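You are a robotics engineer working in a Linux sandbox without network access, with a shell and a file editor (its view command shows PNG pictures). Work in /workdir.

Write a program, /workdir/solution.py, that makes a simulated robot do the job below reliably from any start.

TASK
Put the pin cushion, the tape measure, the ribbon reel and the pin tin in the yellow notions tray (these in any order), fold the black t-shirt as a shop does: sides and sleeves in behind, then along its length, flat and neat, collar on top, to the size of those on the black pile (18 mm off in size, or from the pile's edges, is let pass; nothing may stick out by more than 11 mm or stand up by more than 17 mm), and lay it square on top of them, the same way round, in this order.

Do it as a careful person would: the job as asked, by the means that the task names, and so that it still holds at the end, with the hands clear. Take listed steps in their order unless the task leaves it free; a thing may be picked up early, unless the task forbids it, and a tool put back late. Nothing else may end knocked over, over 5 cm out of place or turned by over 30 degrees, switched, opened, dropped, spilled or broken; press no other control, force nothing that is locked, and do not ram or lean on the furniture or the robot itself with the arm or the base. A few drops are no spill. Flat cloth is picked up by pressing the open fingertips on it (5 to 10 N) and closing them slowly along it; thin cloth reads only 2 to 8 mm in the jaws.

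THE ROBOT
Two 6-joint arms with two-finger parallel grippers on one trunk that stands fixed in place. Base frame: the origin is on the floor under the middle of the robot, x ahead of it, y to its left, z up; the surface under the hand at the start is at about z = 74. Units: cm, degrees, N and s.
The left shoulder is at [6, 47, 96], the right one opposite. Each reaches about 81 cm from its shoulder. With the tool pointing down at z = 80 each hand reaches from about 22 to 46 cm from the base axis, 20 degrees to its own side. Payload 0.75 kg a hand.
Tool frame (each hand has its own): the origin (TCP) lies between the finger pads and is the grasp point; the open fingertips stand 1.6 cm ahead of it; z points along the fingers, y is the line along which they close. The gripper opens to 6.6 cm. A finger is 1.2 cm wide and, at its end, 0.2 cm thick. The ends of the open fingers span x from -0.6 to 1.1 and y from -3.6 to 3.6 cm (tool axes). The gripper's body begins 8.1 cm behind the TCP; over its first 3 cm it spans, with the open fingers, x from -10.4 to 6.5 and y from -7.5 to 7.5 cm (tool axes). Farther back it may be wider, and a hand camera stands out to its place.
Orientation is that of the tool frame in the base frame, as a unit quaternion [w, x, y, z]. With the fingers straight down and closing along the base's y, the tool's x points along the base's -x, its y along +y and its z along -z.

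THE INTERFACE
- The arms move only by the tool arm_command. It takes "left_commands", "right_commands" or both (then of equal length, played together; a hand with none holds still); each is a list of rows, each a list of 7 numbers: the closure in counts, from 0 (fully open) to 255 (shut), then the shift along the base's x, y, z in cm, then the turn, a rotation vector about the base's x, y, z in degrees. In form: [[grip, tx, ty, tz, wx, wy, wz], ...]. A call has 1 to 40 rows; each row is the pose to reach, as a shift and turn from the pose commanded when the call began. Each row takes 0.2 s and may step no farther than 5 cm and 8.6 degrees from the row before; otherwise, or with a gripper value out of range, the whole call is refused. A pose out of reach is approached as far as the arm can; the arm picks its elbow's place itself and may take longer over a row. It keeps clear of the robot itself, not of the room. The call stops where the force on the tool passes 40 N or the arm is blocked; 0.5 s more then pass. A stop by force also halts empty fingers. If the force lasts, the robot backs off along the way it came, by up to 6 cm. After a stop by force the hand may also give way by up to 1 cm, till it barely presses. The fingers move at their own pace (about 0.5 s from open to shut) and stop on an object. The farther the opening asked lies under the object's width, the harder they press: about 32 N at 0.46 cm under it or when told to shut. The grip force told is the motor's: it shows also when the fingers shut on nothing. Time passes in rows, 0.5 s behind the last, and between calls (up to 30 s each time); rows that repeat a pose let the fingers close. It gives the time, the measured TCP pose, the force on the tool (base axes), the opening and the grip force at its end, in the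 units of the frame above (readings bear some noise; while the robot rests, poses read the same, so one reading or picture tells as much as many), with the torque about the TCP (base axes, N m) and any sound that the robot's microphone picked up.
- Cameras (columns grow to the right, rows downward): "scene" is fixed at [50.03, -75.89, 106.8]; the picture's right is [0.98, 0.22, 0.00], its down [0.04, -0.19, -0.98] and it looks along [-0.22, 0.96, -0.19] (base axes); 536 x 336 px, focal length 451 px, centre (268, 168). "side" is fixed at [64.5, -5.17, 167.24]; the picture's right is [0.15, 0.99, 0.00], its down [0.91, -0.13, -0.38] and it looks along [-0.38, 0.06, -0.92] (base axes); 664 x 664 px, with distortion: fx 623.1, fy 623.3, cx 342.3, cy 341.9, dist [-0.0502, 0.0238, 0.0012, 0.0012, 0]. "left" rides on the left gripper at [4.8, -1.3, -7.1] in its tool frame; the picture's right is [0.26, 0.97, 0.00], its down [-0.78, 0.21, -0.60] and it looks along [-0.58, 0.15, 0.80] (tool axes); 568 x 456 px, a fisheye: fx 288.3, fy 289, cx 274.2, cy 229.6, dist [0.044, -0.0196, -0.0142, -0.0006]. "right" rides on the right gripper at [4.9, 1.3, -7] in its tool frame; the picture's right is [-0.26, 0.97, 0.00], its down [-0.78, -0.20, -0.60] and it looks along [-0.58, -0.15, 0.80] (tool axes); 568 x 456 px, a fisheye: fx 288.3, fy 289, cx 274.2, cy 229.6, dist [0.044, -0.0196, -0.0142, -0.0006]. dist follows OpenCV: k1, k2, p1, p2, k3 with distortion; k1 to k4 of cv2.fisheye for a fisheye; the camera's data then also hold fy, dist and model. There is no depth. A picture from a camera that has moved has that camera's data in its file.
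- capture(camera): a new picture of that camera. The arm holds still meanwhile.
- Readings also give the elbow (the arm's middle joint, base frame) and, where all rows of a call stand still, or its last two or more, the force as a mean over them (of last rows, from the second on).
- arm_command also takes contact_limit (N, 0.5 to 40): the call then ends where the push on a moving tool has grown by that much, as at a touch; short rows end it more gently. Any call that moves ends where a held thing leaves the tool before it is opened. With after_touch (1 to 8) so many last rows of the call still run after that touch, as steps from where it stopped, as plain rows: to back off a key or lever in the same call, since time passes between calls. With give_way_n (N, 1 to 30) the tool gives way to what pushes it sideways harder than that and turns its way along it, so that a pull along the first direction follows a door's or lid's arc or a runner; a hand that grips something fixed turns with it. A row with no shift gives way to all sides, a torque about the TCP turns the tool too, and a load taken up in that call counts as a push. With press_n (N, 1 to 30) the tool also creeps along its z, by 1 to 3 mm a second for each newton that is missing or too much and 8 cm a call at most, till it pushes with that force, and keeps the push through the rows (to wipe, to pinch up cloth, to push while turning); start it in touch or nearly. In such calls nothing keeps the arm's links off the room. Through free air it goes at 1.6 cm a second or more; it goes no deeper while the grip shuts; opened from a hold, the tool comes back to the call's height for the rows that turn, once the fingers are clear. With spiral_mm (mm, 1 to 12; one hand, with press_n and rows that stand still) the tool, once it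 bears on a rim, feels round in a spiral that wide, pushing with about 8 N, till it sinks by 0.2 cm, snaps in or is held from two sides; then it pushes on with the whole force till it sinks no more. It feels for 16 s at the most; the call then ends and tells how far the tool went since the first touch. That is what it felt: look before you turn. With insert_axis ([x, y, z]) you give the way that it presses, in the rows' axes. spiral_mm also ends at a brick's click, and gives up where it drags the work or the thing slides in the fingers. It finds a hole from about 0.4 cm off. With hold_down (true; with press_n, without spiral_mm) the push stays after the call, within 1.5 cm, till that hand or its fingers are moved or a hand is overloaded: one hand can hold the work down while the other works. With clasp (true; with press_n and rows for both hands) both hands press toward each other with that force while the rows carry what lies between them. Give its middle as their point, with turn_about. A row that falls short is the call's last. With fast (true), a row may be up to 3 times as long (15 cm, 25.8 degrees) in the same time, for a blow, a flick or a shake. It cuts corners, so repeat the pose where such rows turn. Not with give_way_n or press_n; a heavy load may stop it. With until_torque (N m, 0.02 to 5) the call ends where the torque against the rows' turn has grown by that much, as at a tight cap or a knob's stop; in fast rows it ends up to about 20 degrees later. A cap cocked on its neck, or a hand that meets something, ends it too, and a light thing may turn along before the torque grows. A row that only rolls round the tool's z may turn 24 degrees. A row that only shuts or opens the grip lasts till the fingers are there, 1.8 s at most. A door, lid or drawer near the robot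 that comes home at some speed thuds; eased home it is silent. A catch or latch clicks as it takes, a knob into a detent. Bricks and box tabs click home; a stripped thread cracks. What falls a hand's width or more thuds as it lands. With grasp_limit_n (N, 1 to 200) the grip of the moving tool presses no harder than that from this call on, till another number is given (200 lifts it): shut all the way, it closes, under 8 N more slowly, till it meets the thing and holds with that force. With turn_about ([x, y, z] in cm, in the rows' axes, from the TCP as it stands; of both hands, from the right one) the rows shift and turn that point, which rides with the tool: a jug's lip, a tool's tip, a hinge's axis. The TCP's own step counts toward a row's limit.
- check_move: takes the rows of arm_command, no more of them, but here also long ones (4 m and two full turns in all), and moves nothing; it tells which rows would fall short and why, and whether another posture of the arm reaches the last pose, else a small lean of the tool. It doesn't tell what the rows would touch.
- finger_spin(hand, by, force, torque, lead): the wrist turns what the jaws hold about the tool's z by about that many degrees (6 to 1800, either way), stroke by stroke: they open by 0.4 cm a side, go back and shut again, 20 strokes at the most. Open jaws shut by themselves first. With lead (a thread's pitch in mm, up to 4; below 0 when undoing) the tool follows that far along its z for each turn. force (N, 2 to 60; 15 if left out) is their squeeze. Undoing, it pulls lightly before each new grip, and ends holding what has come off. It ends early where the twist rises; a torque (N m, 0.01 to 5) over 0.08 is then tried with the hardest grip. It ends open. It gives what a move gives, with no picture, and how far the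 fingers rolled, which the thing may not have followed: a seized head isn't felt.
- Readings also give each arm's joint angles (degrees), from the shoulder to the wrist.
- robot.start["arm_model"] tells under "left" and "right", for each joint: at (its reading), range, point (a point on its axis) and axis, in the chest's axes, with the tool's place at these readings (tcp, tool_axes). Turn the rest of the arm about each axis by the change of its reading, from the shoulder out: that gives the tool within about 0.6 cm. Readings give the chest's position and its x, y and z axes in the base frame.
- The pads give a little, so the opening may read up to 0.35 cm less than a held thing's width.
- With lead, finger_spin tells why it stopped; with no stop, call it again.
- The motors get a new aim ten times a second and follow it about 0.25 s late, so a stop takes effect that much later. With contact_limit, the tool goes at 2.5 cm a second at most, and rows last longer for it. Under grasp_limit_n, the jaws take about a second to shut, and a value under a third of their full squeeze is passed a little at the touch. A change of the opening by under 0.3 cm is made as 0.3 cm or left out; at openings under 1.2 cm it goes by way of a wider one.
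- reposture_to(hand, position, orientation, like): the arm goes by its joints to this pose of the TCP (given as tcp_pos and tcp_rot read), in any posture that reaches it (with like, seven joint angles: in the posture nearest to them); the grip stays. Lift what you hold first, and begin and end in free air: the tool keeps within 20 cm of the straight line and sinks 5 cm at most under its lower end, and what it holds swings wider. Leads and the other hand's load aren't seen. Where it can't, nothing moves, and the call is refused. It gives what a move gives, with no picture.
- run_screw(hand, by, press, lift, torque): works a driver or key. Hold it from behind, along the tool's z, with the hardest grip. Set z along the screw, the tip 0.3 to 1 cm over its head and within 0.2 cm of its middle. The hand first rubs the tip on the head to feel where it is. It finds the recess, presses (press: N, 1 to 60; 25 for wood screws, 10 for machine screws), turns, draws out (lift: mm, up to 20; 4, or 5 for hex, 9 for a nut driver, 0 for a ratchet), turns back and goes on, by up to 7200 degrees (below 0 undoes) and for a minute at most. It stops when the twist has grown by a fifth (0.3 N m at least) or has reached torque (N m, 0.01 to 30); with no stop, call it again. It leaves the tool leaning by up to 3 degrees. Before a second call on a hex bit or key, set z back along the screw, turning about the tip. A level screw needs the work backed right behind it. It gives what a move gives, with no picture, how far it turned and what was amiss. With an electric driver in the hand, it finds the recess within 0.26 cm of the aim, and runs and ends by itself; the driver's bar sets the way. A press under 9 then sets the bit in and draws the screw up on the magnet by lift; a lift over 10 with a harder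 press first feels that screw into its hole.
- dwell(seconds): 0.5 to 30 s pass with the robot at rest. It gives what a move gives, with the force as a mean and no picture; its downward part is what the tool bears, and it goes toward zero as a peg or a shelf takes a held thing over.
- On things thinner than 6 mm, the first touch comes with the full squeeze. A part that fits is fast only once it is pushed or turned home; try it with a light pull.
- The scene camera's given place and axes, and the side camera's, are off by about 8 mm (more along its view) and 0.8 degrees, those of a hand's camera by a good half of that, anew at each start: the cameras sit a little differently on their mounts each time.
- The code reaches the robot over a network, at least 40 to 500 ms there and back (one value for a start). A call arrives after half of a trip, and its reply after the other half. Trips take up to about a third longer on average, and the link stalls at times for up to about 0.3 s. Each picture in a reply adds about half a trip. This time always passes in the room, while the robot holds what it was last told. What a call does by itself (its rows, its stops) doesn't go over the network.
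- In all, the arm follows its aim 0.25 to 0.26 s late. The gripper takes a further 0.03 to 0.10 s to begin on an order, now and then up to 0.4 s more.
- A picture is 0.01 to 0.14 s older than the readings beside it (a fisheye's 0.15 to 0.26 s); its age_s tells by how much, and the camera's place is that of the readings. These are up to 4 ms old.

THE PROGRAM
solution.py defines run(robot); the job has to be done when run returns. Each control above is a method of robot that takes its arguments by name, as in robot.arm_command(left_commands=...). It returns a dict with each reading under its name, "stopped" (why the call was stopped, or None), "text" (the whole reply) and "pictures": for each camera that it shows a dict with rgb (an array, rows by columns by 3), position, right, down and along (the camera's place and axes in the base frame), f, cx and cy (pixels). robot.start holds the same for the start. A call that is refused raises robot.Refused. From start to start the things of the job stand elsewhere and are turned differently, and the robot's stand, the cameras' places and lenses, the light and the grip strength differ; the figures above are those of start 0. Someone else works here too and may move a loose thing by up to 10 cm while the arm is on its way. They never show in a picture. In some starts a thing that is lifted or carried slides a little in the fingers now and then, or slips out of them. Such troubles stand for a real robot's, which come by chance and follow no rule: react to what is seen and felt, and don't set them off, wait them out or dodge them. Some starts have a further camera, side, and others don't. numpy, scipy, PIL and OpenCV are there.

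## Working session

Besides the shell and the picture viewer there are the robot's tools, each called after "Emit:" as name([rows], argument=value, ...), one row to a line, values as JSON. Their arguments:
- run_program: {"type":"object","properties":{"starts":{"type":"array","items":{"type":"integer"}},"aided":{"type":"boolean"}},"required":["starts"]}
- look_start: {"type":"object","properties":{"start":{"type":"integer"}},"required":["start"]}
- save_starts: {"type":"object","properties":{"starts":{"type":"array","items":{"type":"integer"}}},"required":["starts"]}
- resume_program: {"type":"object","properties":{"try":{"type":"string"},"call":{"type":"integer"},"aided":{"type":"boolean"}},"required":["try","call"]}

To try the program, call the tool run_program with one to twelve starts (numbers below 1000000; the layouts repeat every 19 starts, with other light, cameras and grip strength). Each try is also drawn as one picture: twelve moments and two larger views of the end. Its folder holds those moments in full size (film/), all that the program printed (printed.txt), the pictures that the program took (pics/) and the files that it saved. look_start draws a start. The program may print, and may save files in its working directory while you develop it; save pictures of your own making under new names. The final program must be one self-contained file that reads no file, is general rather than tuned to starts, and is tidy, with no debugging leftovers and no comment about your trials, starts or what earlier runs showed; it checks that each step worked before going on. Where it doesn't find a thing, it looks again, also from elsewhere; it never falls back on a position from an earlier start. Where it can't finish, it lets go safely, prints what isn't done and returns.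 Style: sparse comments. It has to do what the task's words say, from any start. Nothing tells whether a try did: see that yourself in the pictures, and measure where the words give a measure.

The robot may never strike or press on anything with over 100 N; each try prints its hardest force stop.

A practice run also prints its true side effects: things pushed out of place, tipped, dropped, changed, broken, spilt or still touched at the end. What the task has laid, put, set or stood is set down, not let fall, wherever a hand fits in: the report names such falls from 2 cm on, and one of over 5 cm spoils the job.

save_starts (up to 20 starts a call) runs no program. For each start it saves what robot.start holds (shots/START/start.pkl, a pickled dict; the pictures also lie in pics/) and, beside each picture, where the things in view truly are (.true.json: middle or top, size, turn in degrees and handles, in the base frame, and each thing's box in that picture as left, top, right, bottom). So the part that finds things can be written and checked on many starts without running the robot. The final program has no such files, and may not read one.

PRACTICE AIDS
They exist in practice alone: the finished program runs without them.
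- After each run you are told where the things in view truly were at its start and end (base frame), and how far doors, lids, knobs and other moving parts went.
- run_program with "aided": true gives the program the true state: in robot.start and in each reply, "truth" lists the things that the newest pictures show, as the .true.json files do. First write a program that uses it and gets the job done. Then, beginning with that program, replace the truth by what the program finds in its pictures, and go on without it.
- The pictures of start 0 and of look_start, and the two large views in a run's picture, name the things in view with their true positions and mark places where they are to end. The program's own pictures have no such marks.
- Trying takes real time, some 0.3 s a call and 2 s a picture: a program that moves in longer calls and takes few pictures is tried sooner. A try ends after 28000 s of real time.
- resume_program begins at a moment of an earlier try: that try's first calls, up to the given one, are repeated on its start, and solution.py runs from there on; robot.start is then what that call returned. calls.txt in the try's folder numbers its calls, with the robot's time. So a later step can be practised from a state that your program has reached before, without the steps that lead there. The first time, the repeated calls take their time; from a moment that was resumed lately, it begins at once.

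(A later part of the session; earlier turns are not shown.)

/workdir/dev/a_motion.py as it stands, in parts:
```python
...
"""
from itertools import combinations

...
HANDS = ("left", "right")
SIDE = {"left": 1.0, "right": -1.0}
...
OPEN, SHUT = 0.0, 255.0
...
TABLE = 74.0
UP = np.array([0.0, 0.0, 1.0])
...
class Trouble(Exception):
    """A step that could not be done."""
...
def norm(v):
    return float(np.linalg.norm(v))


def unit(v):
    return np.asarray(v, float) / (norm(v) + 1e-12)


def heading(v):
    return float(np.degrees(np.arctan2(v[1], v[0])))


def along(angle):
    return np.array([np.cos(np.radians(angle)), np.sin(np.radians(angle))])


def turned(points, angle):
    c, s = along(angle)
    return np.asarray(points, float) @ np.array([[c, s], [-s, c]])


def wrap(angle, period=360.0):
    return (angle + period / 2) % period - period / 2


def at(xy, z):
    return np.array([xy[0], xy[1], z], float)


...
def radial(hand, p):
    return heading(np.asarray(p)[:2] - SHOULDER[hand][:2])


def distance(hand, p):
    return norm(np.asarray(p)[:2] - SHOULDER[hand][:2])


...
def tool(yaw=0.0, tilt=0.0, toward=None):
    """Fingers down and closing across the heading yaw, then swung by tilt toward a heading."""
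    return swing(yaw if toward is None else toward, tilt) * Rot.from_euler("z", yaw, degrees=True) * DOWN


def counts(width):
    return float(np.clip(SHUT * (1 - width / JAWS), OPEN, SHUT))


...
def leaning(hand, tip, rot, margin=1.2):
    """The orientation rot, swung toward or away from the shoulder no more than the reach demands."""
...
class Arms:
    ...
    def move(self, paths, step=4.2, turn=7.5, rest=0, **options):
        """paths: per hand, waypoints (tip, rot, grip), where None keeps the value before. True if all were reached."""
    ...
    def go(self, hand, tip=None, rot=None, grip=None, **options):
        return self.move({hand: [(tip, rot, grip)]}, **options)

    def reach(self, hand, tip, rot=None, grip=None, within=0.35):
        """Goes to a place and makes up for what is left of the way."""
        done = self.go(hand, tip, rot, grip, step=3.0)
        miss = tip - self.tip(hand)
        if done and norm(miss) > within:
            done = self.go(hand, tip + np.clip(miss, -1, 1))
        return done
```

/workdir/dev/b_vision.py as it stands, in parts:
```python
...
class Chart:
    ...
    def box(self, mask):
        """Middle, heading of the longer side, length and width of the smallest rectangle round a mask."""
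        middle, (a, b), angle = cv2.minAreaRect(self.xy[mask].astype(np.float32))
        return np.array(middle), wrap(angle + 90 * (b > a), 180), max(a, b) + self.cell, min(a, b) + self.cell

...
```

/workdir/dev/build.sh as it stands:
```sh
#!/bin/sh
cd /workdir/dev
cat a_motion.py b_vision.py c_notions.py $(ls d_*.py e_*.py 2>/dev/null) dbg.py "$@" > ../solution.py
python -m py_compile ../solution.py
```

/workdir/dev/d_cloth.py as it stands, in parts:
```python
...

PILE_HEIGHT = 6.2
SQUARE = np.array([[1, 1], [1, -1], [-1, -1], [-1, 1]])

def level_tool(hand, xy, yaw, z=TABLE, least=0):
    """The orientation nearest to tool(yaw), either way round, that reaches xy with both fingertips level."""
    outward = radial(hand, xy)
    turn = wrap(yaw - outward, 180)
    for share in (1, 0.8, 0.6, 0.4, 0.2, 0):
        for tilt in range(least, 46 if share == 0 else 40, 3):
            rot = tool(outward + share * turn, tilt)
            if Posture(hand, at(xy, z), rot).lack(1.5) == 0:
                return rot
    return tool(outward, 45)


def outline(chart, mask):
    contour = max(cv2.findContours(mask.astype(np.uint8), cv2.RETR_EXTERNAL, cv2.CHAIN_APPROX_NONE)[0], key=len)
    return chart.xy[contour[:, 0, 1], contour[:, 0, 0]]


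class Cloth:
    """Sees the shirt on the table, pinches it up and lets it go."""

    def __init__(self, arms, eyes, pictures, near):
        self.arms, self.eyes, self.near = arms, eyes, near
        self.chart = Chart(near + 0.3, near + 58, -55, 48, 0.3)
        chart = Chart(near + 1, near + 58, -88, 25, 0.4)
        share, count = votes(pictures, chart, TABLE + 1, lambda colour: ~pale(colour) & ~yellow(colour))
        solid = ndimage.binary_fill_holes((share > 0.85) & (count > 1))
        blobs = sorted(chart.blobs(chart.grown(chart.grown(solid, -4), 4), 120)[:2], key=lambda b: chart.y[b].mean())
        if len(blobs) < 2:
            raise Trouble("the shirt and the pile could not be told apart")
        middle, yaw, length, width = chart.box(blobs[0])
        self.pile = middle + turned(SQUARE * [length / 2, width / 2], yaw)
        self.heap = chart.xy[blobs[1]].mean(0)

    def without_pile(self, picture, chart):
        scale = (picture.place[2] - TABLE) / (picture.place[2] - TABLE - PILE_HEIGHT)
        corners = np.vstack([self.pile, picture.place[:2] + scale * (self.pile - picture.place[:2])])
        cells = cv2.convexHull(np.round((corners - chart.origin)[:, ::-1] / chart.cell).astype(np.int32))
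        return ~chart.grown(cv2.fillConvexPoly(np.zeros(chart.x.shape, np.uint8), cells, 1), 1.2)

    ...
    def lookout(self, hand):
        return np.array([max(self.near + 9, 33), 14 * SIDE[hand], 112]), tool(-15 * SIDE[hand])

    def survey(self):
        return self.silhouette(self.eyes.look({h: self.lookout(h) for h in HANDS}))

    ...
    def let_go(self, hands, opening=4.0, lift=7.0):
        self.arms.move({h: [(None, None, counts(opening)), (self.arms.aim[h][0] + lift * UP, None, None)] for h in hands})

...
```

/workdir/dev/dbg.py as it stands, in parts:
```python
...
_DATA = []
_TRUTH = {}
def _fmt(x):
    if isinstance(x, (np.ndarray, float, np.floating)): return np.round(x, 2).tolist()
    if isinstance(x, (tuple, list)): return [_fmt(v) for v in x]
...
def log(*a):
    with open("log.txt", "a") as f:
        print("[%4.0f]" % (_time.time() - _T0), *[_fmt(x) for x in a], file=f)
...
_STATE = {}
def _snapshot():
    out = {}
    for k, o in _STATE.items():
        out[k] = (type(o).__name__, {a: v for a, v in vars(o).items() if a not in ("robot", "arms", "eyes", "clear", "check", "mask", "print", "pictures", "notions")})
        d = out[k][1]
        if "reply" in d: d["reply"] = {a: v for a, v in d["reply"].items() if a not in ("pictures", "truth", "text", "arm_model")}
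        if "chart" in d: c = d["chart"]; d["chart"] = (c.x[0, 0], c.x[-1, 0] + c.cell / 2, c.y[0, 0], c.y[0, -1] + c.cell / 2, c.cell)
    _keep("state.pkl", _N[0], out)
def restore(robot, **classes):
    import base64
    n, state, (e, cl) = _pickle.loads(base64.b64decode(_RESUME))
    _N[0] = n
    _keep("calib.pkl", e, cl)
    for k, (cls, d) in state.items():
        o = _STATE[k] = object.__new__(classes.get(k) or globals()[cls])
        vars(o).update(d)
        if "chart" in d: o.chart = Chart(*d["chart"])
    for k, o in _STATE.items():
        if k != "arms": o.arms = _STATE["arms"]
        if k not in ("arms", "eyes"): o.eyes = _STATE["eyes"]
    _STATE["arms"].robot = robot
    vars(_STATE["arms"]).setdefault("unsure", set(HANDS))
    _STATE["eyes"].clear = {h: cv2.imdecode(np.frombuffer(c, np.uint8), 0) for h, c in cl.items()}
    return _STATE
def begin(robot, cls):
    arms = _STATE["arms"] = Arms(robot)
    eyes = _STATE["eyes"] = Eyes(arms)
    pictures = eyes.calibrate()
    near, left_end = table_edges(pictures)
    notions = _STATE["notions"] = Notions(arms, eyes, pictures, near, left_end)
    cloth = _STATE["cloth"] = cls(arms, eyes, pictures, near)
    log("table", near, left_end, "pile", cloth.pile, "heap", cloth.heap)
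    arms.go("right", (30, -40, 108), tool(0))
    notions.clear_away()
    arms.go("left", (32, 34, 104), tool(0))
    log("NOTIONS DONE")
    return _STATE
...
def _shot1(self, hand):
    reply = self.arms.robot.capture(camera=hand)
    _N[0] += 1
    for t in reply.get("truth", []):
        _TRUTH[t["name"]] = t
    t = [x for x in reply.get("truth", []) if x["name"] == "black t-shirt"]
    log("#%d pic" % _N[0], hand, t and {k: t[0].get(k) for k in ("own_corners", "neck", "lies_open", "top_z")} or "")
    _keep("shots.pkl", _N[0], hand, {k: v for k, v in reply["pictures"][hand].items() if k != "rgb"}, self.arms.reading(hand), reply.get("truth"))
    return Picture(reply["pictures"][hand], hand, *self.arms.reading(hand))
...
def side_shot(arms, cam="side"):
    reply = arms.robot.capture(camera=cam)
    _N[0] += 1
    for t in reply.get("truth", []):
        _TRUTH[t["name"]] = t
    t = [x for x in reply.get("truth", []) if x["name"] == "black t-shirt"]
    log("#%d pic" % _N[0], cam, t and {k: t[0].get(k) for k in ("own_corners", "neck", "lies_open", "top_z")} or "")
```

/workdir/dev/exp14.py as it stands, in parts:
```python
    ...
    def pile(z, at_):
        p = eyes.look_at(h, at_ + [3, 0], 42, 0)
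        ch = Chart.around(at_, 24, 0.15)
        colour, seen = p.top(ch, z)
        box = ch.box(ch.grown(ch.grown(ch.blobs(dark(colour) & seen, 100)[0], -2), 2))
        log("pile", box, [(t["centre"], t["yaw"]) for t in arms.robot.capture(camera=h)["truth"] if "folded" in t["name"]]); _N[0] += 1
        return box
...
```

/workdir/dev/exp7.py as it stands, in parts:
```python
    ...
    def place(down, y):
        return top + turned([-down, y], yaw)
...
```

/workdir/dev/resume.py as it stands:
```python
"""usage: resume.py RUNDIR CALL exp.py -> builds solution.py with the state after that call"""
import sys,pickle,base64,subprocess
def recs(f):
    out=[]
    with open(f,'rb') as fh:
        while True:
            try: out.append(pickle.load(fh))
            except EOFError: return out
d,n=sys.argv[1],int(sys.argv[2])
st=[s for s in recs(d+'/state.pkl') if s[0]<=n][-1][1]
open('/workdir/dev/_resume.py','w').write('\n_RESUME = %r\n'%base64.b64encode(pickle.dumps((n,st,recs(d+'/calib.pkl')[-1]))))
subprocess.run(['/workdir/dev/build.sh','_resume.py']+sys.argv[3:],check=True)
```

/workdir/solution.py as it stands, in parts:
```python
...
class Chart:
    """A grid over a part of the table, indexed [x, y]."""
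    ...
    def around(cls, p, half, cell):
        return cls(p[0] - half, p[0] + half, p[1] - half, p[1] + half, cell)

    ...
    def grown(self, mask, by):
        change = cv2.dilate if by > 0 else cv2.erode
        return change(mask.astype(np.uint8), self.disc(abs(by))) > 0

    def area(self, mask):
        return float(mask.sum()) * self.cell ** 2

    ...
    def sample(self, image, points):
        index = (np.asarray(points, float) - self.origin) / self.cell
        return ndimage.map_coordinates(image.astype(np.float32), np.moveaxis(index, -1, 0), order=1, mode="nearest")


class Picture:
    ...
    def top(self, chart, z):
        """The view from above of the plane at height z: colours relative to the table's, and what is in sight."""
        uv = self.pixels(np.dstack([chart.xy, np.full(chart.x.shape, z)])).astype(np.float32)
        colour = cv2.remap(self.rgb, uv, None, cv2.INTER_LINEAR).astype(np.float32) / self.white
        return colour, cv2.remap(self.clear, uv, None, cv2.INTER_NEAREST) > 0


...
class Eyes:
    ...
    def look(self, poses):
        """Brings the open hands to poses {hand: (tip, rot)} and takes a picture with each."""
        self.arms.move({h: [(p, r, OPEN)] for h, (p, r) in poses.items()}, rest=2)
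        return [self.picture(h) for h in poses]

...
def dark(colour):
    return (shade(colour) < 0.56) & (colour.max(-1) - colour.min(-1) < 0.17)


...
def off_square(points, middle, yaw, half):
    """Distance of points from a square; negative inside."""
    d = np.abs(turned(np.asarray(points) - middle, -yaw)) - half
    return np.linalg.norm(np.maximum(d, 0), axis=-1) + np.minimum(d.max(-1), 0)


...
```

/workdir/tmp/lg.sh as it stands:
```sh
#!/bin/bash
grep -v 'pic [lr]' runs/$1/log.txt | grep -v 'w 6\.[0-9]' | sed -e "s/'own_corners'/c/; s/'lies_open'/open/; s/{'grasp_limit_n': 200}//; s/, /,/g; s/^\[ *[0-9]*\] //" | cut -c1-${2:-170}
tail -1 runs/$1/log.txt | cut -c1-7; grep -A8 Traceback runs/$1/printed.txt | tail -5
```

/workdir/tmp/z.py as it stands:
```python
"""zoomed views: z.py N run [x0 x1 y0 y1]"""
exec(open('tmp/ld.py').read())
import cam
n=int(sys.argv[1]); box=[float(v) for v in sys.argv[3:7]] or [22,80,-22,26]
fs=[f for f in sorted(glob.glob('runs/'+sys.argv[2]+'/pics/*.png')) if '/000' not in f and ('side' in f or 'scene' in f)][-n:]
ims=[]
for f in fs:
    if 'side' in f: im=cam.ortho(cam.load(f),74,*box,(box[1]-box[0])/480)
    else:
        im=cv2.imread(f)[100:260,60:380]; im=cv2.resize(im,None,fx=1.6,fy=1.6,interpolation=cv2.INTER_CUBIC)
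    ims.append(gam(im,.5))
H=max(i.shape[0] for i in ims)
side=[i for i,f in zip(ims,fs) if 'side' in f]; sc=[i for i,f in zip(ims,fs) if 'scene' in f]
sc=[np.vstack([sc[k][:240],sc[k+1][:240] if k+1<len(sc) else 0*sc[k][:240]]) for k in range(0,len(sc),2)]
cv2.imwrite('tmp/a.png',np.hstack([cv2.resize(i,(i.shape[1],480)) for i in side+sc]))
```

View /workdir/tmp/a.png

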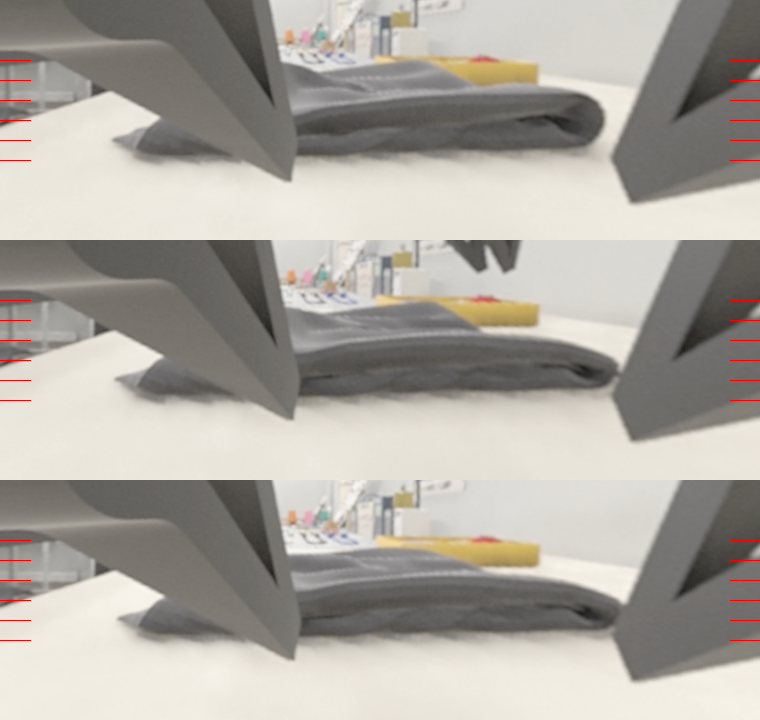

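```bash
cd /workdir
mkdir -p dev/old; cp dev/d_cloth.py dev/old/d_cloth_v1.py
cat > dev/d_a_pile.py <<'E'


# ---------------------------------------------------------------- the pile

SLAB = 2.07
SQUARE = np.array([[1, 1], [1, -1], [-1, -1], [-1, 1]])


def outline(chart, mask):
    contour = max(cv2.findContours(mask.astype(np.uint8), cv2.RETR_EXTERNAL, cv2.CHAIN_APPROX_NONE)[0], key=len)
    return chart.xy[contour[:, 0, 1], contour[:, 0, 0]]


def fit_rectangle(layers, pose, size, give):
    """Pose (x, y, heading) and size of the rectangle that the nearest of each point's layers lies on."""
    def misses(v):
        off = off_square(layers, v[:2], v[2], v[3:] / 2).min(0)
        return np.r_[np.sign(off) * np.sqrt(np.log1p((off / 0.5) ** 2)), (v[3:] - size) / give]

    v = least_squares(misses, np.r_[pose, size], max_nfev=40).x
    return v[:3], v[3:]


def pushed(pose, size, face, offset, slant, travel):
    """Pose of the pile and place of the fingertips after they have pushed a face at one point."""
    half, across = size[face % 2] / 2, size[1 - face % 2] / 2
    point, force = turned([-half, offset * across], 90 * face), along(90 * face + slant)
    turn = travel * (point[0] * force[1] - point[1] * force[0]) / Pile.GYRATION ** 2
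    middle = pose[:2] + travel * np.sinc(turn / 2 / np.pi) * turned(force, pose[2] + np.degrees(turn) / 2)
    yaw = pose[2] + np.degrees(turn)
    return np.r_[middle, yaw], middle + turned(point, yaw), yaw + 90 * face


def strain(hand, xy, direction):
    """How far a push in that direction lies outside the hand's reach."""
    outward = np.cos(np.radians(direction - radial(hand, xy)))
    return max(distance(hand, xy) - 63 - (7 if outward > 0 else 14) * outward, 27 + 4 * along(direction)[0] - xy[0], 0)


class Pile:
    """The pile is beyond the left hand's reach, so it is slid to where both hands can lay the shirt on it, and back."""

    GYRATION = 13.0

    def __init__(self, arms, eyes, near, pose):
        self.arms, self.eyes, self.near = arms, eyes, near
        self.pose, self.size, self.height = np.array(pose, float), np.array([23.5, 21.0]), 3 * SLAB
        self.slack = [0.0] * 4
        self.home = None

    def corners(self):
        return self.pose[:2] + turned(SQUARE * self.size / 2, self.pose[2])

    def view(self, hand="right"):
        yaw = radial(hand, self.pose) + 10 * SIDE[hand]
        return self.eyes.look({hand: (at(self.pose[:2] - 7 * along(yaw), TABLE + 37), tool(yaw, -6))})[0]

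    def measure(self):
        """Fits the pile's box to its outline in a picture from above."""
        for _ in range(3):
            picture, before = self.view(), self.pose
            chart = Chart.around(before, 32, 0.2)
            colour, seen = picture.top(chart, TABLE)
            seen &= chart.x > self.near + 0.5
            core = chart.grown(chart.grown(ndimage.binary_fill_holes(dark(colour) | ~seen) & seen, -1.5), 1.5)
            blobs = chart.blobs(core, 150)
            if not blobs:
                raise Trouble("the pile is not to be seen")
            edge = outline(chart, min(blobs, key=lambda b: norm(chart.xy[b].mean(0) - before[:2])))
            edge = edge[chart.sample(chart.grown(seen, -1.0), edge) > 0.5]
            foot, high = picture.place[:2], picture.place[2] - TABLE
            layers = np.array([foot + (edge - foot) * (1 - z / high) for z in (1.0, self.height / 2, self.height - 0.8)])
            self.pose, self.size = fit_rectangle(layers, before, self.size, 0.4 if self.home is None else 0.02)
            if norm(self.pose[:2] - before[:2]) < 4:
                break
        return picture

    def find(self):
        """Measures the pile where it stands; the print lies toward the fold, away from the collar."""
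        picture = self.measure()
        chart = Chart.around(self.pose, 9, 0.2)
        colour, seen = picture.top(chart, TABLE + self.height)
        patch = seen & ~dark(colour) & (off_square(chart.xy, self.pose[:2], self.pose[2], 8.5) < 0)
        if chart.area(patch) > 8:
            quarters = int(round(wrap(heading(self.pose[:2] - chart.xy[patch].mean(0)) - self.pose[2]) / 90))
            self.pose[2], self.size = wrap(self.pose[2] + 90 * quarters), np.roll(self.size, quarters)
        self.home = self.pose.copy()

    def plan(self, goal, leeway):
        """The first of the two pushes (face, offset, slant, travel) that bring the pile nearest to a pose."""
        def cost(v, faces):
            pose, terms = self.pose, []
            for face, (offset, slant, travel) in zip(faces, v.reshape(2, 3)):
                for share in (0, 0.5, 1):
                    end, xy, direction = pushed(pose, self.size, face, offset, slant, share * travel)
                    used = np.tanh(2 * travel)
                    terms += [used * min(strain(h, xy, direction) for h in HANDS), max(self.near + 11 - end[0], 0)]
                pose = end
                terms += [0.25 * offset, 0.02 * slant, 0.25 * np.sqrt(travel + 1)]
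            return np.r_[terms, (pose - goal) / leeway]

        low, high = [-0.75, -20, 0] * 2, [0.75, 20, 60] * 2
        fits = [(least_squares(cost, [0, 0, 3] * 2, bounds=(low, high), x_scale=[0.2, 8, 5] * 2, args=(faces,), max_nfev=25), faces)
                for faces in product(range(4), repeat=2)]
        fit, faces = min(fits, key=lambda item: item[0].cost)
        first = int(fit.x[2] < min(0.7, fit.x[5]))
        return (faces[first], *fit.x[3 * first:3 * first + 3])

    def push(self, face, offset, slant, travel):
        """Pushes the lowest shirt, which carries the others, with the shut fingertips."""
        steps = [pushed(self.pose, self.size, face, offset, slant, t) for t in np.linspace(0, min(travel, 24), 9)]
        strains = {h: np.maximum.accumulate([strain(h, xy, direction) for _, xy, direction in steps]) for h in HANDS}
        hand = min(HANDS[::-1], key=lambda h: np.minimum(strains[h], 3).sum())
        steps = steps[:max(int((strains[hand] < 2.5).sum()), 2)]
        path = [(at(xy + (self.slack[face] - 0.5) * along(d), TABLE + 0.9), tool(d, 32), SHUT) for _, xy, d in steps]
        (start, rot, _), end = path[0], path[-1][0]
        start, end = start - at(3 * along(steps[0][2]), 0), end - at(2.5 * along(steps[-1][2]), 0)
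        self.arms.move({hand: [(at(start, TABLE + 18), rot, SHUT), (start + 3 * UP, rot, None), (start, rot, None)]})
        self.arms.move({hand: path}, step=1.5)
        self.arms.move({hand: [(end, None, None), (at(end, TABLE + 16), None, None)]})
        if hand == "left":
            self.arms.go(hand, (36, 28, 104), tool(), OPEN)
        self.pose, _, direction = steps[-1]
        expected = self.pose
        self.measure()
        short = (expected - self.pose)[:2] @ along(direction)
        self.slack[face] = float(np.clip(self.slack[face] + 0.7 * short, -1.5, 1.5))

    def slide(self, goal, leeway):
        """Pushes until the pose lies within the leeway of the goal; returns how many times the leeway is left."""
        goal = np.r_[goal[:2], self.pose[2] + wrap(goal[2] - self.pose[2])]
        for _ in range(10):
            if norm((self.pose - goal) / leeway) < 1:
                break
            self.push(*self.plan(goal, leeway))
        return norm((self.pose - goal) / leeway)
E
sed -i 's/from itertools import combinations/from itertools import combinations, product/' dev/a_motion.py
python - <<'E'
s=open('/workdir/dev/d_cloth.py').read()
a=s.index('PILE_HEIGHT = 6.2'); b=s.index('def level_tool')
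s=s[:a]+s[b:]
a=s.index('def outline'); b=s.index('class Cloth')
s=s[:a]+s[b:]
s=s.replace('''        scale = (picture.place[2] - TABLE) / (picture.place[2] - TABLE - PILE_HEIGHT)
        corners = np.vstack([self.pile, picture.place[:2] + scale * (self.pile - picture.place[:2])])
''','''        scale = (picture.place[2] - TABLE) / (picture.place[2] - TABLE - self.pile.height)
        corners = np.vstack([self.pile.corners(), picture.place[:2] + scale * (self.pile.corners() - picture.place[:2])])
''')
s=s.replace('''        self.pile = middle + turned(SQUARE * [length / 2, width / 2], yaw)
''','''        self.pile = Pile(arms, eyes, near, (*middle, wrap(yaw, 90)))
''')
open('/workdir/dev/d_cloth.py','w').write(s)
E
cat > tmp/t.py <<'E'
exec(open('solution.py').read())
import time
rng=np.random.default_rng(0)
for home in [(46,-64,32),(55,-42,-30),(62,-55,-33),(62,-60,33),(40,-50,-10),(45,-69,-30),(58,-55,-8)]:
  for near in (29,):
    p=Pile(None,None,near,home); out=[]
    for goal,lee in (((near+14,-16,20),(2.5,2,12)),(home,(0.9,0.9,3.5))):
        goal=np.array(goal,float);lee=np.array(lee)
        for k in range(10):
            if norm((p.pose-goal)/lee)<1: break
            t=time.time(); f,o,s,d=p.plan(goal,lee); t=time.time()-t
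            p.pose=pushed(p.pose,p.size,f,o,s,min(d,24))[0]+rng.normal(size=3)*[.4,.4,2]*min(1,d/8+.3)
            out.append('%d(%.1f,%d,%.0f)'%(f,o,s,d))
        out.append(str(p.pose.round(0))+'|')
    print(home,*out,'%.1fs'%t)
E
dev/build.sh; python tmp/t.py
```

```text
(46, -64, 32) 1(0.6,-4,21) 1(-0.1,0,13) 1(-0.3,-3,14) [ 44. -16.  18.]| 3(0.3,-3,29) 3(-0.0,0,10) 3(-0.6,0,14) [ 46. -64.  31.]| 0.6s
(55, -42, -30) 3(-0.7,-7,3) 1(-0.7,7,23) 1(0.4,7,9) [ 44. -16.  19.]| 3(0.2,10,24) 0(0.6,-1,7) [ 55. -42. -30.]| 0.7s
(62, -55, -33) 3(-0.7,-11,4) 1(-0.6,12,31) 1(-0.4,2,11) 1(0.3,3,12) [ 44. -16.  21.]| 3(0.0,12,37) 3(0.4,8,11) 0(0.5,-9,11) [ 62. -55. -32.]| 0.8s
(62, -60, 33) 3(-0.7,-19,5) 0(-0.7,19,45) 0(-0.5,19,60) 0(-0.1,19,45) 2(0.1,0,34) 3(0.7,-3,6) 1(0.7,10,8) [ 43. -15.  29.]| 3(0.1,-1,25) 3(-0.1,0,12) 3(-0.1,-3,13) [ 62. -60.  31.]| 0.7s
(40, -50, -10) 1(-0.0,0,19) 1(-0.0,0,4) 1(-0.5,-4,12) [ 43. -15.  19.]| 3(0.5,-3,16) 3(0.0,0,19) [ 40. -50. -13.]| 0.6s
(45, -69, -30) 1(-0.5,4,21) 1(0.0,0,17) 1(-0.0,0,7) 1(-0.2,-5,10) [ 42. -16.  19.]| 3(0.1,-2,35) 3(0.2,0,15) 3(0.5,2,15) [ 45. -69. -28.]| 0.7s
(58, -55, -8) 1(-0.5,5,22) 1(0.0,0,10) 1(0.2,0,11) [ 42. -16.  19.]| 3(-0.1,1,25) 3(0.1,0,5) 3(0.6,4,13) 3(0.5,-7,1) [ 58. -55.  -7.]| 0.8s
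```

```bash
cd /workdir; python - <<'E'
s=open('/workdir/dev/d_a_pile.py').read()
s=s.replace("63 - (7 if outward > 0 else 14) * outward","66 - (4 if outward > 0 else 12) * outward")
s=s.replace("max(self.near + 11 - end[0], 0)]","max(abs(end[0] - self.near - 28) - 17, 0)]")
s=s.replace("0.25 * np.sqrt(travel + 1)]","0.3 * np.sqrt(travel + 1) + 0.01 * travel]")
open('/workdir/dev/d_a_pile.py','w').write(s)
E
dev/build.sh; python tmp/t.py
cat > dev/e_fold.py <<'E'


# ---------------------------------------------------------------- folding

def inward(hand, yaw, tilt=24):
    """Closing along the heading yaw and leaning off the other hand, so that the two fit side by side."""
    return tool(yaw - 90 * SIDE[hand], tilt)


class Frame:
    """A place and a heading on the table; points in it are given as (ahead, left)."""

    def __init__(self, origin, yaw):
        self.origin, self.yaw = np.array(origin[:2], float), yaw

    def place(self, ahead, left):
        return self.origin + turned([ahead, left], self.yaw)

    def local(self, points):
        return turned(points - self.origin, -self.yaw)


class Folder(Cloth):

    def pegs(self, grasps, depth=1.8, margin=0.8, z=TABLE):
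        """grasps: {hand: (place on an edge, heading into the cloth, rot)}. Pinches the edge from outside."""
        down, shut, opening = {}, {}, depth + margin
        for h, (edge, into, rot) in grasps.items():
            closing = unit(rot.apply([0, 1.0, 0])[:2])
            closing *= np.sign(closing @ along(into))
            xy, z0 = edge + (depth - margin) / 2 * closing, z - 0.2 + 0.9 * norm(rot.apply([0, 0, 1.0])[:2])
            down[h] = [(at(xy, z0 + 7), rot, counts(opening))] + [(at(xy, z0 + dz), rot, None) for dz in (2.2, 0.8, 0)]
            shut[h] = [(at(xy + s * opening / 4 * closing, z0 - 0.03 * s), None, counts(opening * (1 - s))) for s in (0.25, 0.5, 0.75, 1)]
        self.arms.move(down)
        self.arms.move(shut, rest=1, grasp_limit_n=200)
        return all(self.arms.width(h) > 0.04 for h in grasps)

    def pat(self, pats, z=TABLE):
        """pats: {hand: [(xy, rot)]}. Presses the open fingertips down there to set the creases."""
        paths = {h: [] for h in pats}
        for h in pats:
            for xy, rot in pats[h]:
                lean = 0.9 * norm(leaning(h, at(xy, z), rot).apply([0, 0, 1.0])[:2])
                paths[h] += [(at(xy, z + lean + dz), rot, counts(5.0)) for dz in (5.5, 1.5, -0.3, -0.3, 5.5)]
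        self.arms.move(paths)

    def outline_frame(self, yaw, size):
        """Frame in the middle of the oblong silhouette, with its length and its width."""
        chart = self.chart
        core = chart.grown(chart.grown(self.mask, -2), 2)
        middle, angle, *_ = chart.box(core)
        pose, size = fit_rectangle(outline(chart, self.mask)[None], (*middle, yaw + wrap(angle - yaw, 90)), np.array(size), 3.0)
        frame = Frame(pose, pose[2])
        ahead = frame.local(chart.xy[self.mask])[:, 0]
        return Frame(frame.place((ahead.max() + ahead.min()) / 2, 0), pose[2]), np.ptp(ahead) + chart.cell, size[1] + chart.cell

    def end_of(self, frame, left, sign):
        """How far ahead (sign 1) or back (sign -1) the silhouette reaches on a line along the frame."""
        points = frame.local(self.chart.xy[self.mask])
        return sign * ((sign * points[np.abs(points[:, 1] - left) < 0.7, 0]).max() + self.chart.cell / 2)

    def fold_lengthwise(self):
        arms = self.arms
        self.survey()
        frame, length, width = self.outline_frame(0, (46, 21))
        lefts = {h: s * (width / 2 - 2.2) for h, s in SIDE.items()}
        hem = {h: self.end_of(frame, lefts[h], -1) for h in HANDS}
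        log("strip", frame.origin, frame.yaw, length, width, hem)
        self.pegs({h: (frame.place(hem[h], lefts[h]), frame.yaw, inward(h, frame.yaw)) for h in HANDS}, 2.0)
        free = length / 2 - np.mean(list(hem.values())) - 1.5
        line = Frame((25.0, 0.0), 0.0)
        line = Frame((25.0, frame.place(-length / 2, 0)[1]), frame.yaw)
        top = free - 6.5
        path = [(2.0, 4.0), (0.0, 16.0)] + [(a * (top - 2.5), 2.5 + (1 - a) * 13.5 + 5 * np.sin(np.pi * a)) for a in np.linspace(0, 1, 9)[1:]]
        arms.move({h: [(at(line.place(x, lefts[h]), TABLE + z), inward(h, frame.yaw), None) for x, z in path] for h in HANDS}, step=3.0)
        log("expected top", line.place(top, 0))
        self.let_go(HANDS, 2.8, 6)

    def flatten(self, frame, length, width, z=TABLE):
        """Pats the folded shirt along its sides, at both ends and in the middle; the frame points away from the robot."""
        self.pat({h: [(frame.place(a, s * (width / 2 - 1.5)), inward(h, frame.yaw)) for a in (-length / 2 + 4, 0, length / 2 - 6)]
                  for h, s in SIDE.items()}, z)

    def turn_round(self):
        """Slides the folded shirt to the left hand's side and turns its collar toward the robot."""
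        arms, hand = self.arms, "left"
        spot = np.array([max(self.near + 15, 43), 12.0])
        self.survey()
        frame, length, width = self.outline_frame(0, (24, 21))
        log("bundle", frame.origin, frame.yaw, length, width)
        self.pat({"right": [(frame.place(-length / 2 + 1.2, left), tool(frame.yaw, 10)) for left in (-5.5, 5.5)]})
        arms.go("right", (32, -32, 100), tool(), OPEN)
        rot = level_tool(hand, frame.origin, radial(hand, frame.origin))
        arms.move({hand: [(at(frame.origin, TABLE + z), rot, OPEN) for z in (8, 3, 1.1)]})
        outward = radial(hand, spot)
        arms.move({hand: [(at(spot, TABLE + 0.8), tool(radial(hand, frame.origin)), None), (at(spot, TABLE + 8), None, None)]}, step=2.5)
        yaw = frame.yaw
        for _ in range(3):
            self.survey()
            frame, length, width = self.outline_frame(yaw, (24, 21))
            log("bundle", frame.origin, frame.yaw, length, width)
            turn = wrap(180 - frame.yaw)
            if abs(turn) < 15:
                break
            arms.go("right", (32, -32, 100), tool(), OPEN)
            yaw, turn = 180, 1.05 * turn
            arms.move({hand: [(at(frame.origin, TABLE + z), tool(outward - turn / 2), OPEN) for z in (8, 3, 0.8)]
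                       + [(None, tool(outward), None), (at(spot, TABLE + 0.8), tool(outward + turn / 2), None), (at(spot, TABLE + 8), None, None)]})
        return Frame(frame.origin, frame.yaw - 180), length, width

    def lay_on_pile(self):
        arms, pile = self.arms, self.pile
        self.survey()
        frame, length, width = self.outline_frame(0, (24, 21))
        lefts = {h: s * (width / 2 - 2.6) for h, s in SIDE.items()}
        edge = np.mean([self.end_of(frame, lefts[h], -1) for h in HANDS])
        log("bundle", frame.origin, frame.yaw, length, width, edge)
        depth = 3.0
        self.pegs({h: (frame.place(edge, lefts[h]), frame.yaw, inward(h, frame.yaw)) for h in HANDS}, depth, 1.0)
        held = -edge - depth
        hang, top, goal = held + length / 2, TABLE + pile.height, Frame(pile.pose, pile.pose[2])
        def both(f, ahead, z):
            return {h: (at(f.place(ahead, lefts[h]), z), inward(h, f.yaw), None) for h in HANDS}
        def play(points, **options):
            arms.move({h: [p[h] for p in points] for h in HANDS}, **options)
        play([both(frame, -held + hang * (1 - np.cos(a)), TABLE + 1 + hang * np.sin(a)) for a in np.radians([15, 35, 60])]
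             + [both(frame, length / 2 - 6, top + hang + 3), both(goal, -length / 2, top + hang + 3)], step=3.0, rest=3)
        side_shot(arms, "scene")
        play([both(goal, -length / 2 + hang * np.sin(a), top + 1.2 + hang * np.cos(a)) for a in np.radians([15, 30, 45, 60, 75, 90])], step=2.0)
        side_shot(arms, "scene")
        self.let_go(HANDS, 3.5, 7)
E
cat > dev/exp17.py <<'E'


def run(robot):
    S = restore(robot, cloth=Folder)
    c, arms, eyes = S["cloth"], S["arms"], S["eyes"]
    c.pile = S["pile"] = Pile(arms, eyes, c.near, (*c.pile.mean(0), 30))
    c.fold_lengthwise()
    c.survey()
    side_shot(arms)
    c.turn_round()
    side_shot(arms)
    side_shot(arms, "scene")
    arms.go("left", (36, 28, 104), tool(), OPEN)
    c.pile.find()
    log("left", c.pile.slide(np.array([43, -16, 20.]), np.array([2.5, 2, 12])))
    side_shot(arms)
E
python - <<'E'
s=open('/workdir/dev/dbg.py').read()
s=s.replace('''"pictures", "notions")''','''"pictures", "notions", "pile")''')
s=s.replace('''    _STATE["arms"].robot = robot
''','''    if "pile" in _STATE: _STATE["cloth"].pile = _STATE["pile"]
    _STATE["arms"].robot = robot
''')
s=s.replace('''    log("table", near, left_end, "pile", cloth.pile, "heap", cloth.heap)''','''    _STATE["pile"] = cloth.pile
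    log("table", near, left_end, "pile", cloth.pile.pose, "heap", cloth.heap)''')
s+='''_measure0, _push0 = Pile.measure, Pile.push
def _measure1(self):
    p = _measure0(self)
    log("PILE", self.pose, self.size, self.slack, [t["centre"][:2] + [t["yaw"] + 90] for t in _LAST if "folded" in t["name"]])
    return p
def _push1(self, *a):
    log("PUSH", a, "expect", pushed(self.pose, self.size, *a[:3], min(a[3], 24))[0])
    _push0(self, *a)
Pile.measure, Pile.push = _measure1, _push1
'''
s=s.replace('''_TRUTH = {}
''','''_TRUTH = {}
_LAST = []
''')
s=s.replace('''    reply = self.arms.robot.capture(camera=hand)
''','''    reply = self.arms.robot.capture(camera=hand)
    _LAST[:] = reply.get("truth", [])
''')
open('/workdir/dev/dbg.py','w').write(s)
E
python dev/resume.py runs/019_start12 149 exp17.py
```

```text
(46, -64, 32) 1(0.5,-8,24) 1(-0.1,0,12) 1(-0.2,-1,6) 1(-0.7,0,5) 1(-0.2,-4,2) [ 42. -16.  18.]| 3(0.3,-4,25) 3(-0.1,0,12) 3(-0.2,-1,5) 3(-0.7,-9,7) [ 46. -64.  30.]| 0.8s
(55, -42, -30) 3(-0.7,-12,2) 1(-0.7,8,19) 1(-0.3,4,5) 1(0.0,2,1) 1(0.6,6,4) [ 44. -17.  23.]| 3(0.4,10,20) 3(0.2,2,1) 0(0.7,-10,6) 0(-0.2,-5,3) 3(0.1,1,1) [ 55. -42. -30.]| 0.6s
(62, -55, -33) 1(-0.7,16,36) 1(-0.7,17,17) 1(0.7,15,6) [ 43. -16.  20.]| 3(0.3,14,23) 0(0.7,-9,14) 0(-0.0,-2,3) 0(-0.6,-11,5) 0(0.5,2,1) [ 62. -55. -33.]| 0.7s
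(62, -60, 33) 1(0.7,-1,9) 1(-0.4,5,19) 1(0.1,0,10) 1(0.2,0,5) 1(0.1,1,2) 1(0.4,1,2) [ 43. -16.  19.]| 3(-0.1,1,24) 3(-0.0,0,12) 3(-0.1,0,6) 3(-0.3,2,3) 3(-0.1,5,3) [ 62. -60.  33.]| 0.7s
(40, -50, -10) 1(-0.0,0,18) 1(-0.1,0,8) 1(-0.3,-1,3) 1(-0.7,-1,5) [ 43. -16.  18.]| 3(0.5,-5,17) 3(-0.1,0,9) 3(-0.0,2,4) 3(0.1,1,2) 3(0.5,-1,3) 1(0.1,-13,1) 3(0.1,6,2) [ 40. -50. -12.]| 0.6s
(45, -69, -30) 1(-0.5,9,26) 1(-0.0,0,15) 1(-0.2,0,7) 1(-0.3,-1,3) 1(-0.6,-1,4) [ 42. -16.  19.]| 3(0.2,-4,28) 3(0.2,-1,15) 3(0.1,1,6) 3(0.7,0,4) 3(0.7,3,5) [ 45. -69. -33.]| 0.7s
(58, -55, -8) 1(-0.6,7,20) 1(0.0,0,11) 1(0.2,0,6) 1(0.2,0,3) 1(0.2,0,1) [ 43. -18.  20.]| 3(-0.1,1,21) 3(0.2,0,9) 3(0.5,0,4) 3(0.6,5,5) [ 58. -56.  -7.]| 0.6s
```

Emit:
resume_program(try="019_start12", call=149, aided=true)

```text
start 12: the program ran to its end; ended at 406 s after 60 calls; force stops 0; side effects: fold pile was pushed out of place; picture: runs/024_start12/film.png
truly, at the start (base frame, cm): pin cushion middle [39.6, 26.7, 75.6], turned -80.0 degrees; yellow notions tray top [58.1, 24.5, 74.4], turned 63.0 degrees; tape measure middle [30.6, 8.0, 75.0], turned -65.0 degrees; ribbon reel middle [33.3, 19.4, 75.1], turned -96.0 degrees; pin tin middle [41.5, 5.8, 75.0], turned -82.0 degrees; black t-shirt middle [51.2, -27.8, 77.0], its own corners (two of the hem, then the upper outer ends) [[43.7, -25.1, 74.2], [49.9, -30.5, 74.4], [49.3, -36.2, 74.1], [46.5, -18.4, 74.1]], the middle of its top edge [60.9, -31.1, 74.9], 18% lying open; notions tray middle [58.1, 24.5, 75.5], turned -117.0 degrees
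truly, at the end (base frame, cm): pin cushion middle [68.4, 35.8, 76.0], turned -39.0 degrees; yellow notions tray top [64.6, 39.2, 74.4], turned 89.0 degrees; tape measure middle [68.7, 42.5, 75.4], turned -11.0 degrees; ribbon reel middle [61.9, 35.8, 75.5], turned -61.0 degrees; pin tin middle [61.6, 42.7, 75.4], turned -4.0 degrees; black t-shirt middle [44.5, 10.2, 75.1], its own corners (two of the hem, then the upper outer ends) [[36.5, 17.6, 75.9], [34.4, 7.9, 76.2], [36.9, 10.6, 74.8], [42.0, 9.6, 76.3]], the middle of its top edge [31.2, 11.9, 74.2], 29% lying open; folded black t-shirt middle [43.4, -15.9, 79.2], turned -70.0 degrees; folded black t-shirt middle [43.9, -16.1, 77.1], turned -68.0 degrees; folded black t-shirt middle [44.0, -16.1, 75.0], turned -68.0 degrees; notions tray middle [64.6, 39.2, 75.5], turned -91.0 degrees
```

```bash
cd /workdir; grep -E "strip|expected|bundle|PILE|PUSH|left [0-9]|pic side|NOTOK|TEXT|#15[3-7]" runs/024_start12/log.txt | sed -e "s/'own_corners'/c/; s/, /,/g" | cut -c1-200; python tmp/z.py 4 024_start12 22 72 -30 26
```

```text
[ 124] strip [52.84,2.18] 5.01 49.47 20.55 {'left': -23.87,'right': -24.68}
[ 133] #153 t=272.3 l 16 to [29.0,8.2,74.2] tilt 24 err [0.5,-0.4,0.5] F [-2,4,16] w 2.77   
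[ 133] #153 t=272.3 r 16 to [29.6,-8.0,74.2] tilt 23 err [0.4,0.2,0.5] F [-4,-4,16] w 2.77   
[ 146] #154 t=274.0 l 5 to [29.7,8.3,74.1] tilt 24 err [0.5,-0.7,0.6] F [-3,4,13] w 0.5 {'grasp_limit_n': 200}  
[ 146] #154 t=274.0 r 5 to [30.3,-7.9,74.1] tilt 23 err [0.4,0.4,0.5] F [-3,-3,15] w 0.15 {'grasp_limit_n': 200}  
[ 186] #155 t=280.0 l 26 to [62.7,11.4,76.5] tilt 32 err [0.2,-0.3,0.1] F [-3,3,1] w 0.22   
[ 186] #155 t=280.0 r 26 to [64.1,-4.7,76.5] tilt 54 err [0.1,-0.1,0.0] F [0,1,0] w 0.15   
[ 186] expected top [65.85,3.6]
[ 198] #156 t=281.5 l 3 to [62.7,11.4,82.5] tilt 32 err [0.3,-0.2,-0.4] F [1,0,-2] w 2.83   
[ 198] #156 t=281.5 r 3 to [64.1,-4.7,82.5] tilt 54 err [0.2,-0.0,-0.4] F [5,2,-3] w 2.74   
[ 204] #157 t=285.3 l 16 to [33.0,14.0,112.0] tilt 0 err [0.3,-0.0,0.4] F [-2,4,-3] w 6.59   
[ 204] #157 t=285.3 r 16 to [33.0,-14.0,112.0] tilt 0 err [0.1,-0.3,-0.5] F [-3,-3,-3] w 6.57   
[ 209] #160 pic side {c: [[63.9,-2.1,76.1],[63.7,8.2,76.1],[61.9,4.5,75.0],[56.8,4.3,76.4]],'neck': [67.6,4.9,74.2],'lies_open': 0.29,'top_z': 78.5}
[ 213] bundle [55.72,3.17] 6.07 26.08 20.97
[ 277] bundle [44.21,11.09] 13.53 26.69 21.32
[ 346] bundle [43.4,11.11] 169.29 27.39 21.15
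[ 348] #177 pic side {c: [[36.5,17.6,75.9],[34.4,7.9,76.2],[36.9,10.6,74.8],[42.0,9.6,76.3]],'neck': [31.2,11.9,74.2],'lies_open': 0.29,'top_z': 77.8}
[ 358] PILE [46.81,-63.51,31.48] [22.6,20.18] [0.0,0.0,0.0,0.0] [[46.2,-64.0,32.0],[46.7,-64.5,33.0],[46.9,-63.7,30.0]]
[ 359] PUSH [1,0.51,-7.85,23.43] expect [44.22,-40.57,-2.92]
[ 400] PILE [48.23,-45.41,-32.77] [22.58,20.16] [0.0,0.0,0.0,0.0] [[48.3,-46.0,-33.0],[48.2,-46.2,-32.0],[48.2,-46.6,-32.0]]
[ 400] PUSH [1,-0.75,8.28,17.74] expect [49.34,-28.09,8.89]
[ 430] PILE [47.87,-31.21,36.61] [22.57,20.16] [0.0,1.5,0.0,0.0] [[47.8,-31.6,38.0],[48.2,-31.8,39.0],[48.4,-31.8,39.0]]
[ 430] PUSH [1,0.73,-4.65,8.6] expect [44.77,-23.24,15.17]
[ 454] PILE [46.25,-24.11,2.68] [22.55,20.15] [0.0,1.5,0.0,0.0] [[46.4,-24.4,2.0],[47.1,-24.6,4.0],[47.2,-24.6,4.0]]
[ 455] PUSH [1,-0.75,8.46,7.25] expect [43.83,-17.3,19.6]
[ 471] PILE [44.02,-18.3,32.1] [22.54,20.14] [0.0,1.5,0.0,0.0] [[44.2,-18.4,34.0],[44.6,-18.6,35.0],[44.6,-18.6,35.0]]
[ 472] PUSH [1,0.75,6.14,2.64] expect [42.55,-16.11,23.62]
[ 490] PILE [43.17,-15.71,19.16] [22.53,20.13] [0.0,1.5,0.0,0.0] [[43.4,-15.9,20.0],[43.9,-16.1,22.0],[44.0,-16.1,22.0]]
[ 490] left 0.18
[ 492] #209 pic side {c: [[36.5,17.6,75.9],[34.4,7.9,76.2],[36.9,10.6,74.8],[42.0,9.6,76.3]],'neck': [31.2,11.9,74.2],'lies_open': 0.29,'top_z': 77.8}
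```

View /workdir/tmp/a.png

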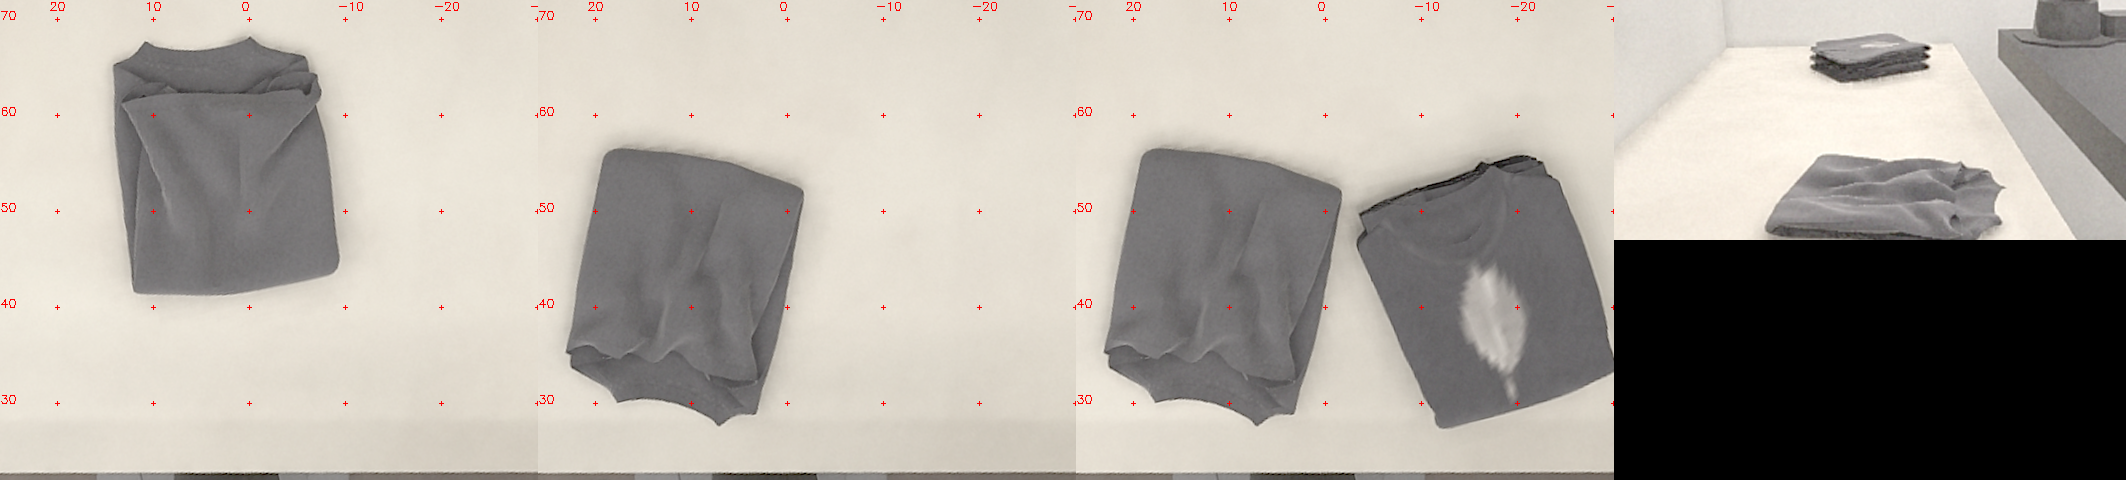

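```bash
cd /workdir
python - <<'E'
s=open('/workdir/dev/d_a_pile.py').read()
s=s.replace("GYRATION = 13.0","GYRATION = 9.6")
s=s.replace("0.3 * np.sqrt(travel + 1) + 0.01 * travel]","0.5 * (travel + 0.3) ** 0.35]")
s=s.replace("np.array([23.5, 21.0]), 3 * SLAB","np.array([22.6, 20.2]), 3 * SLAB")
open('/workdir/dev/d_a_pile.py','w').write(s)
s=open('/workdir/dev/e_fold.py').read()
a=s.index("        free = length / 2 - np.mean"); b=s.index("    def flatten")
s=s[:a]+'''        line = Frame(frame.place((24 - frame.origin[0]) / along(frame.yaw)[0], 0), frame.yaw)
        top = length / 2 - np.mean(list(hem.values())) - 10.5
        self.carry(lefts, [(line, 2.5, 5), (line, -1, 20), (line, 0.3 * top, 20), (line, top - 12, 14)], rest=2)
        line, top = self.collar_end(line, top)
        self.carry(lefts, [(line, top - 7, 9), (line, top - 3.5, 4.5), (line, top - 2.2, 2.2)], step=2)
        self.lay_down(HANDS, line.yaw)

    def carry(self, lefts, points, step=3.0, **options):
        """Moves both hands side by side through points (frame, ahead, height over the table)."""
        return self.arms.move({h: [(at(f.place(ahead, lefts[h]), TABLE + z), inward(h, f.yaw), None) for f, ahead, z in points]
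                               for h in HANDS}, step=step, **options)

    def lay_down(self, hands, onward):
        """Opens the fingers and strokes the pinched edge flat in a heading."""
        stroke = at(along(onward), 0)
        self.arms.move({h: [(None, None, counts(2.4)), (self.arms.aim[h][0] + 2.5 * stroke, None, None),
                            (self.arms.aim[h][0] + 3.5 * stroke + 2 * UP, None, None), (self.arms.aim[h][0] + 3.5 * stroke + 7 * UP, None, None)]
                        for h in hands}, step=2.5)

    def collar_end(self, line, top):
        """Looks past the held hem: the line through the middle of the shoulders, and how far along it the collar ends."""
        chart = Chart(top - 6, top + 6, -15, 15, 0.2)
        window = Chart(0, 1, 0, 1, 0.2)
        window.xy, window.x = line.origin + turned(chart.xy, line.yaw), chart.x
        black = np.ones(chart.x.shape, bool)
        for h in HANDS:
            colour, seen = self.eyes.picture(h).top(window, TABLE + 0.5)
            black &= dark(colour) | ~seen
            cv2.imwrite("w_%s.png" % h, np.clip(colour * 200 * seen[..., None], 0, 255).astype(np.uint8)[::-1, ::-1, ::-1])
        points = chart.xy[chart.blobs(chart.grown(chart.grown(black, -0.2), 0.2), 1)[0]]
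        end = points[:, 0].max()
        band = points[np.abs(points[:, 0] - end + 3.8) < 0.6, 1]
        log("collar end", top, end, band.min(), band.max(), line.place(end, (band.min() + band.max()) / 2))
        if abs(end - top) > 5 or not 17 < np.ptp(band) < 24:
            return line, top
        return Frame(line.place(0, (band.min() + band.max()) / 2), line.yaw), end

'''+s[b:]
s=s.replace("yaw, turn = 180, 1.05 * turn","yaw, turn = 180, 1.1 * turn")
a=s.index("        depth = 3.0")
s=s[:a]+'''        depth = 3.4
        self.pegs({h: (frame.place(edge, lefts[h]), frame.yaw, inward(h, frame.yaw)) for h in HANDS}, depth, 0.9)
        held = -edge - depth
        hang, goal = held + length / 2, Frame(pile.pose, pile.pose[2])
        high = pile.height + hang + 3
        self.carry(lefts, [(frame, -held + hang * (1 - np.cos(a)), 1 + hang * np.sin(a)) for a in np.radians([15, 35, 60])]
                   + [(frame, length / 2 - 6, high), (goal, -length / 2, high)], rest=3)
        side_shot(arms, "scene")
        self.carry(lefts, [(goal, -length / 2 + hang * np.sin(a), pile.height + 1.2 + hang * np.cos(a))
                           for a in np.radians([15, 30, 45, 60, 75, 90])], step=2.0)
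        side_shot(arms, "scene")
        self.lay_down(HANDS, goal.yaw)
'''
open('/workdir/dev/e_fold.py','w').write(s)
E
cat >> dev/exp17.py <<'E'
    c.lay_on_pile()
    eyes.look({h: c.lookout(h) for h in HANDS})
    side_shot(arms)
    side_shot(arms, "scene")
E
python dev/resume.py runs/019_start12 149 exp17.py
```

```text
(no output)
```

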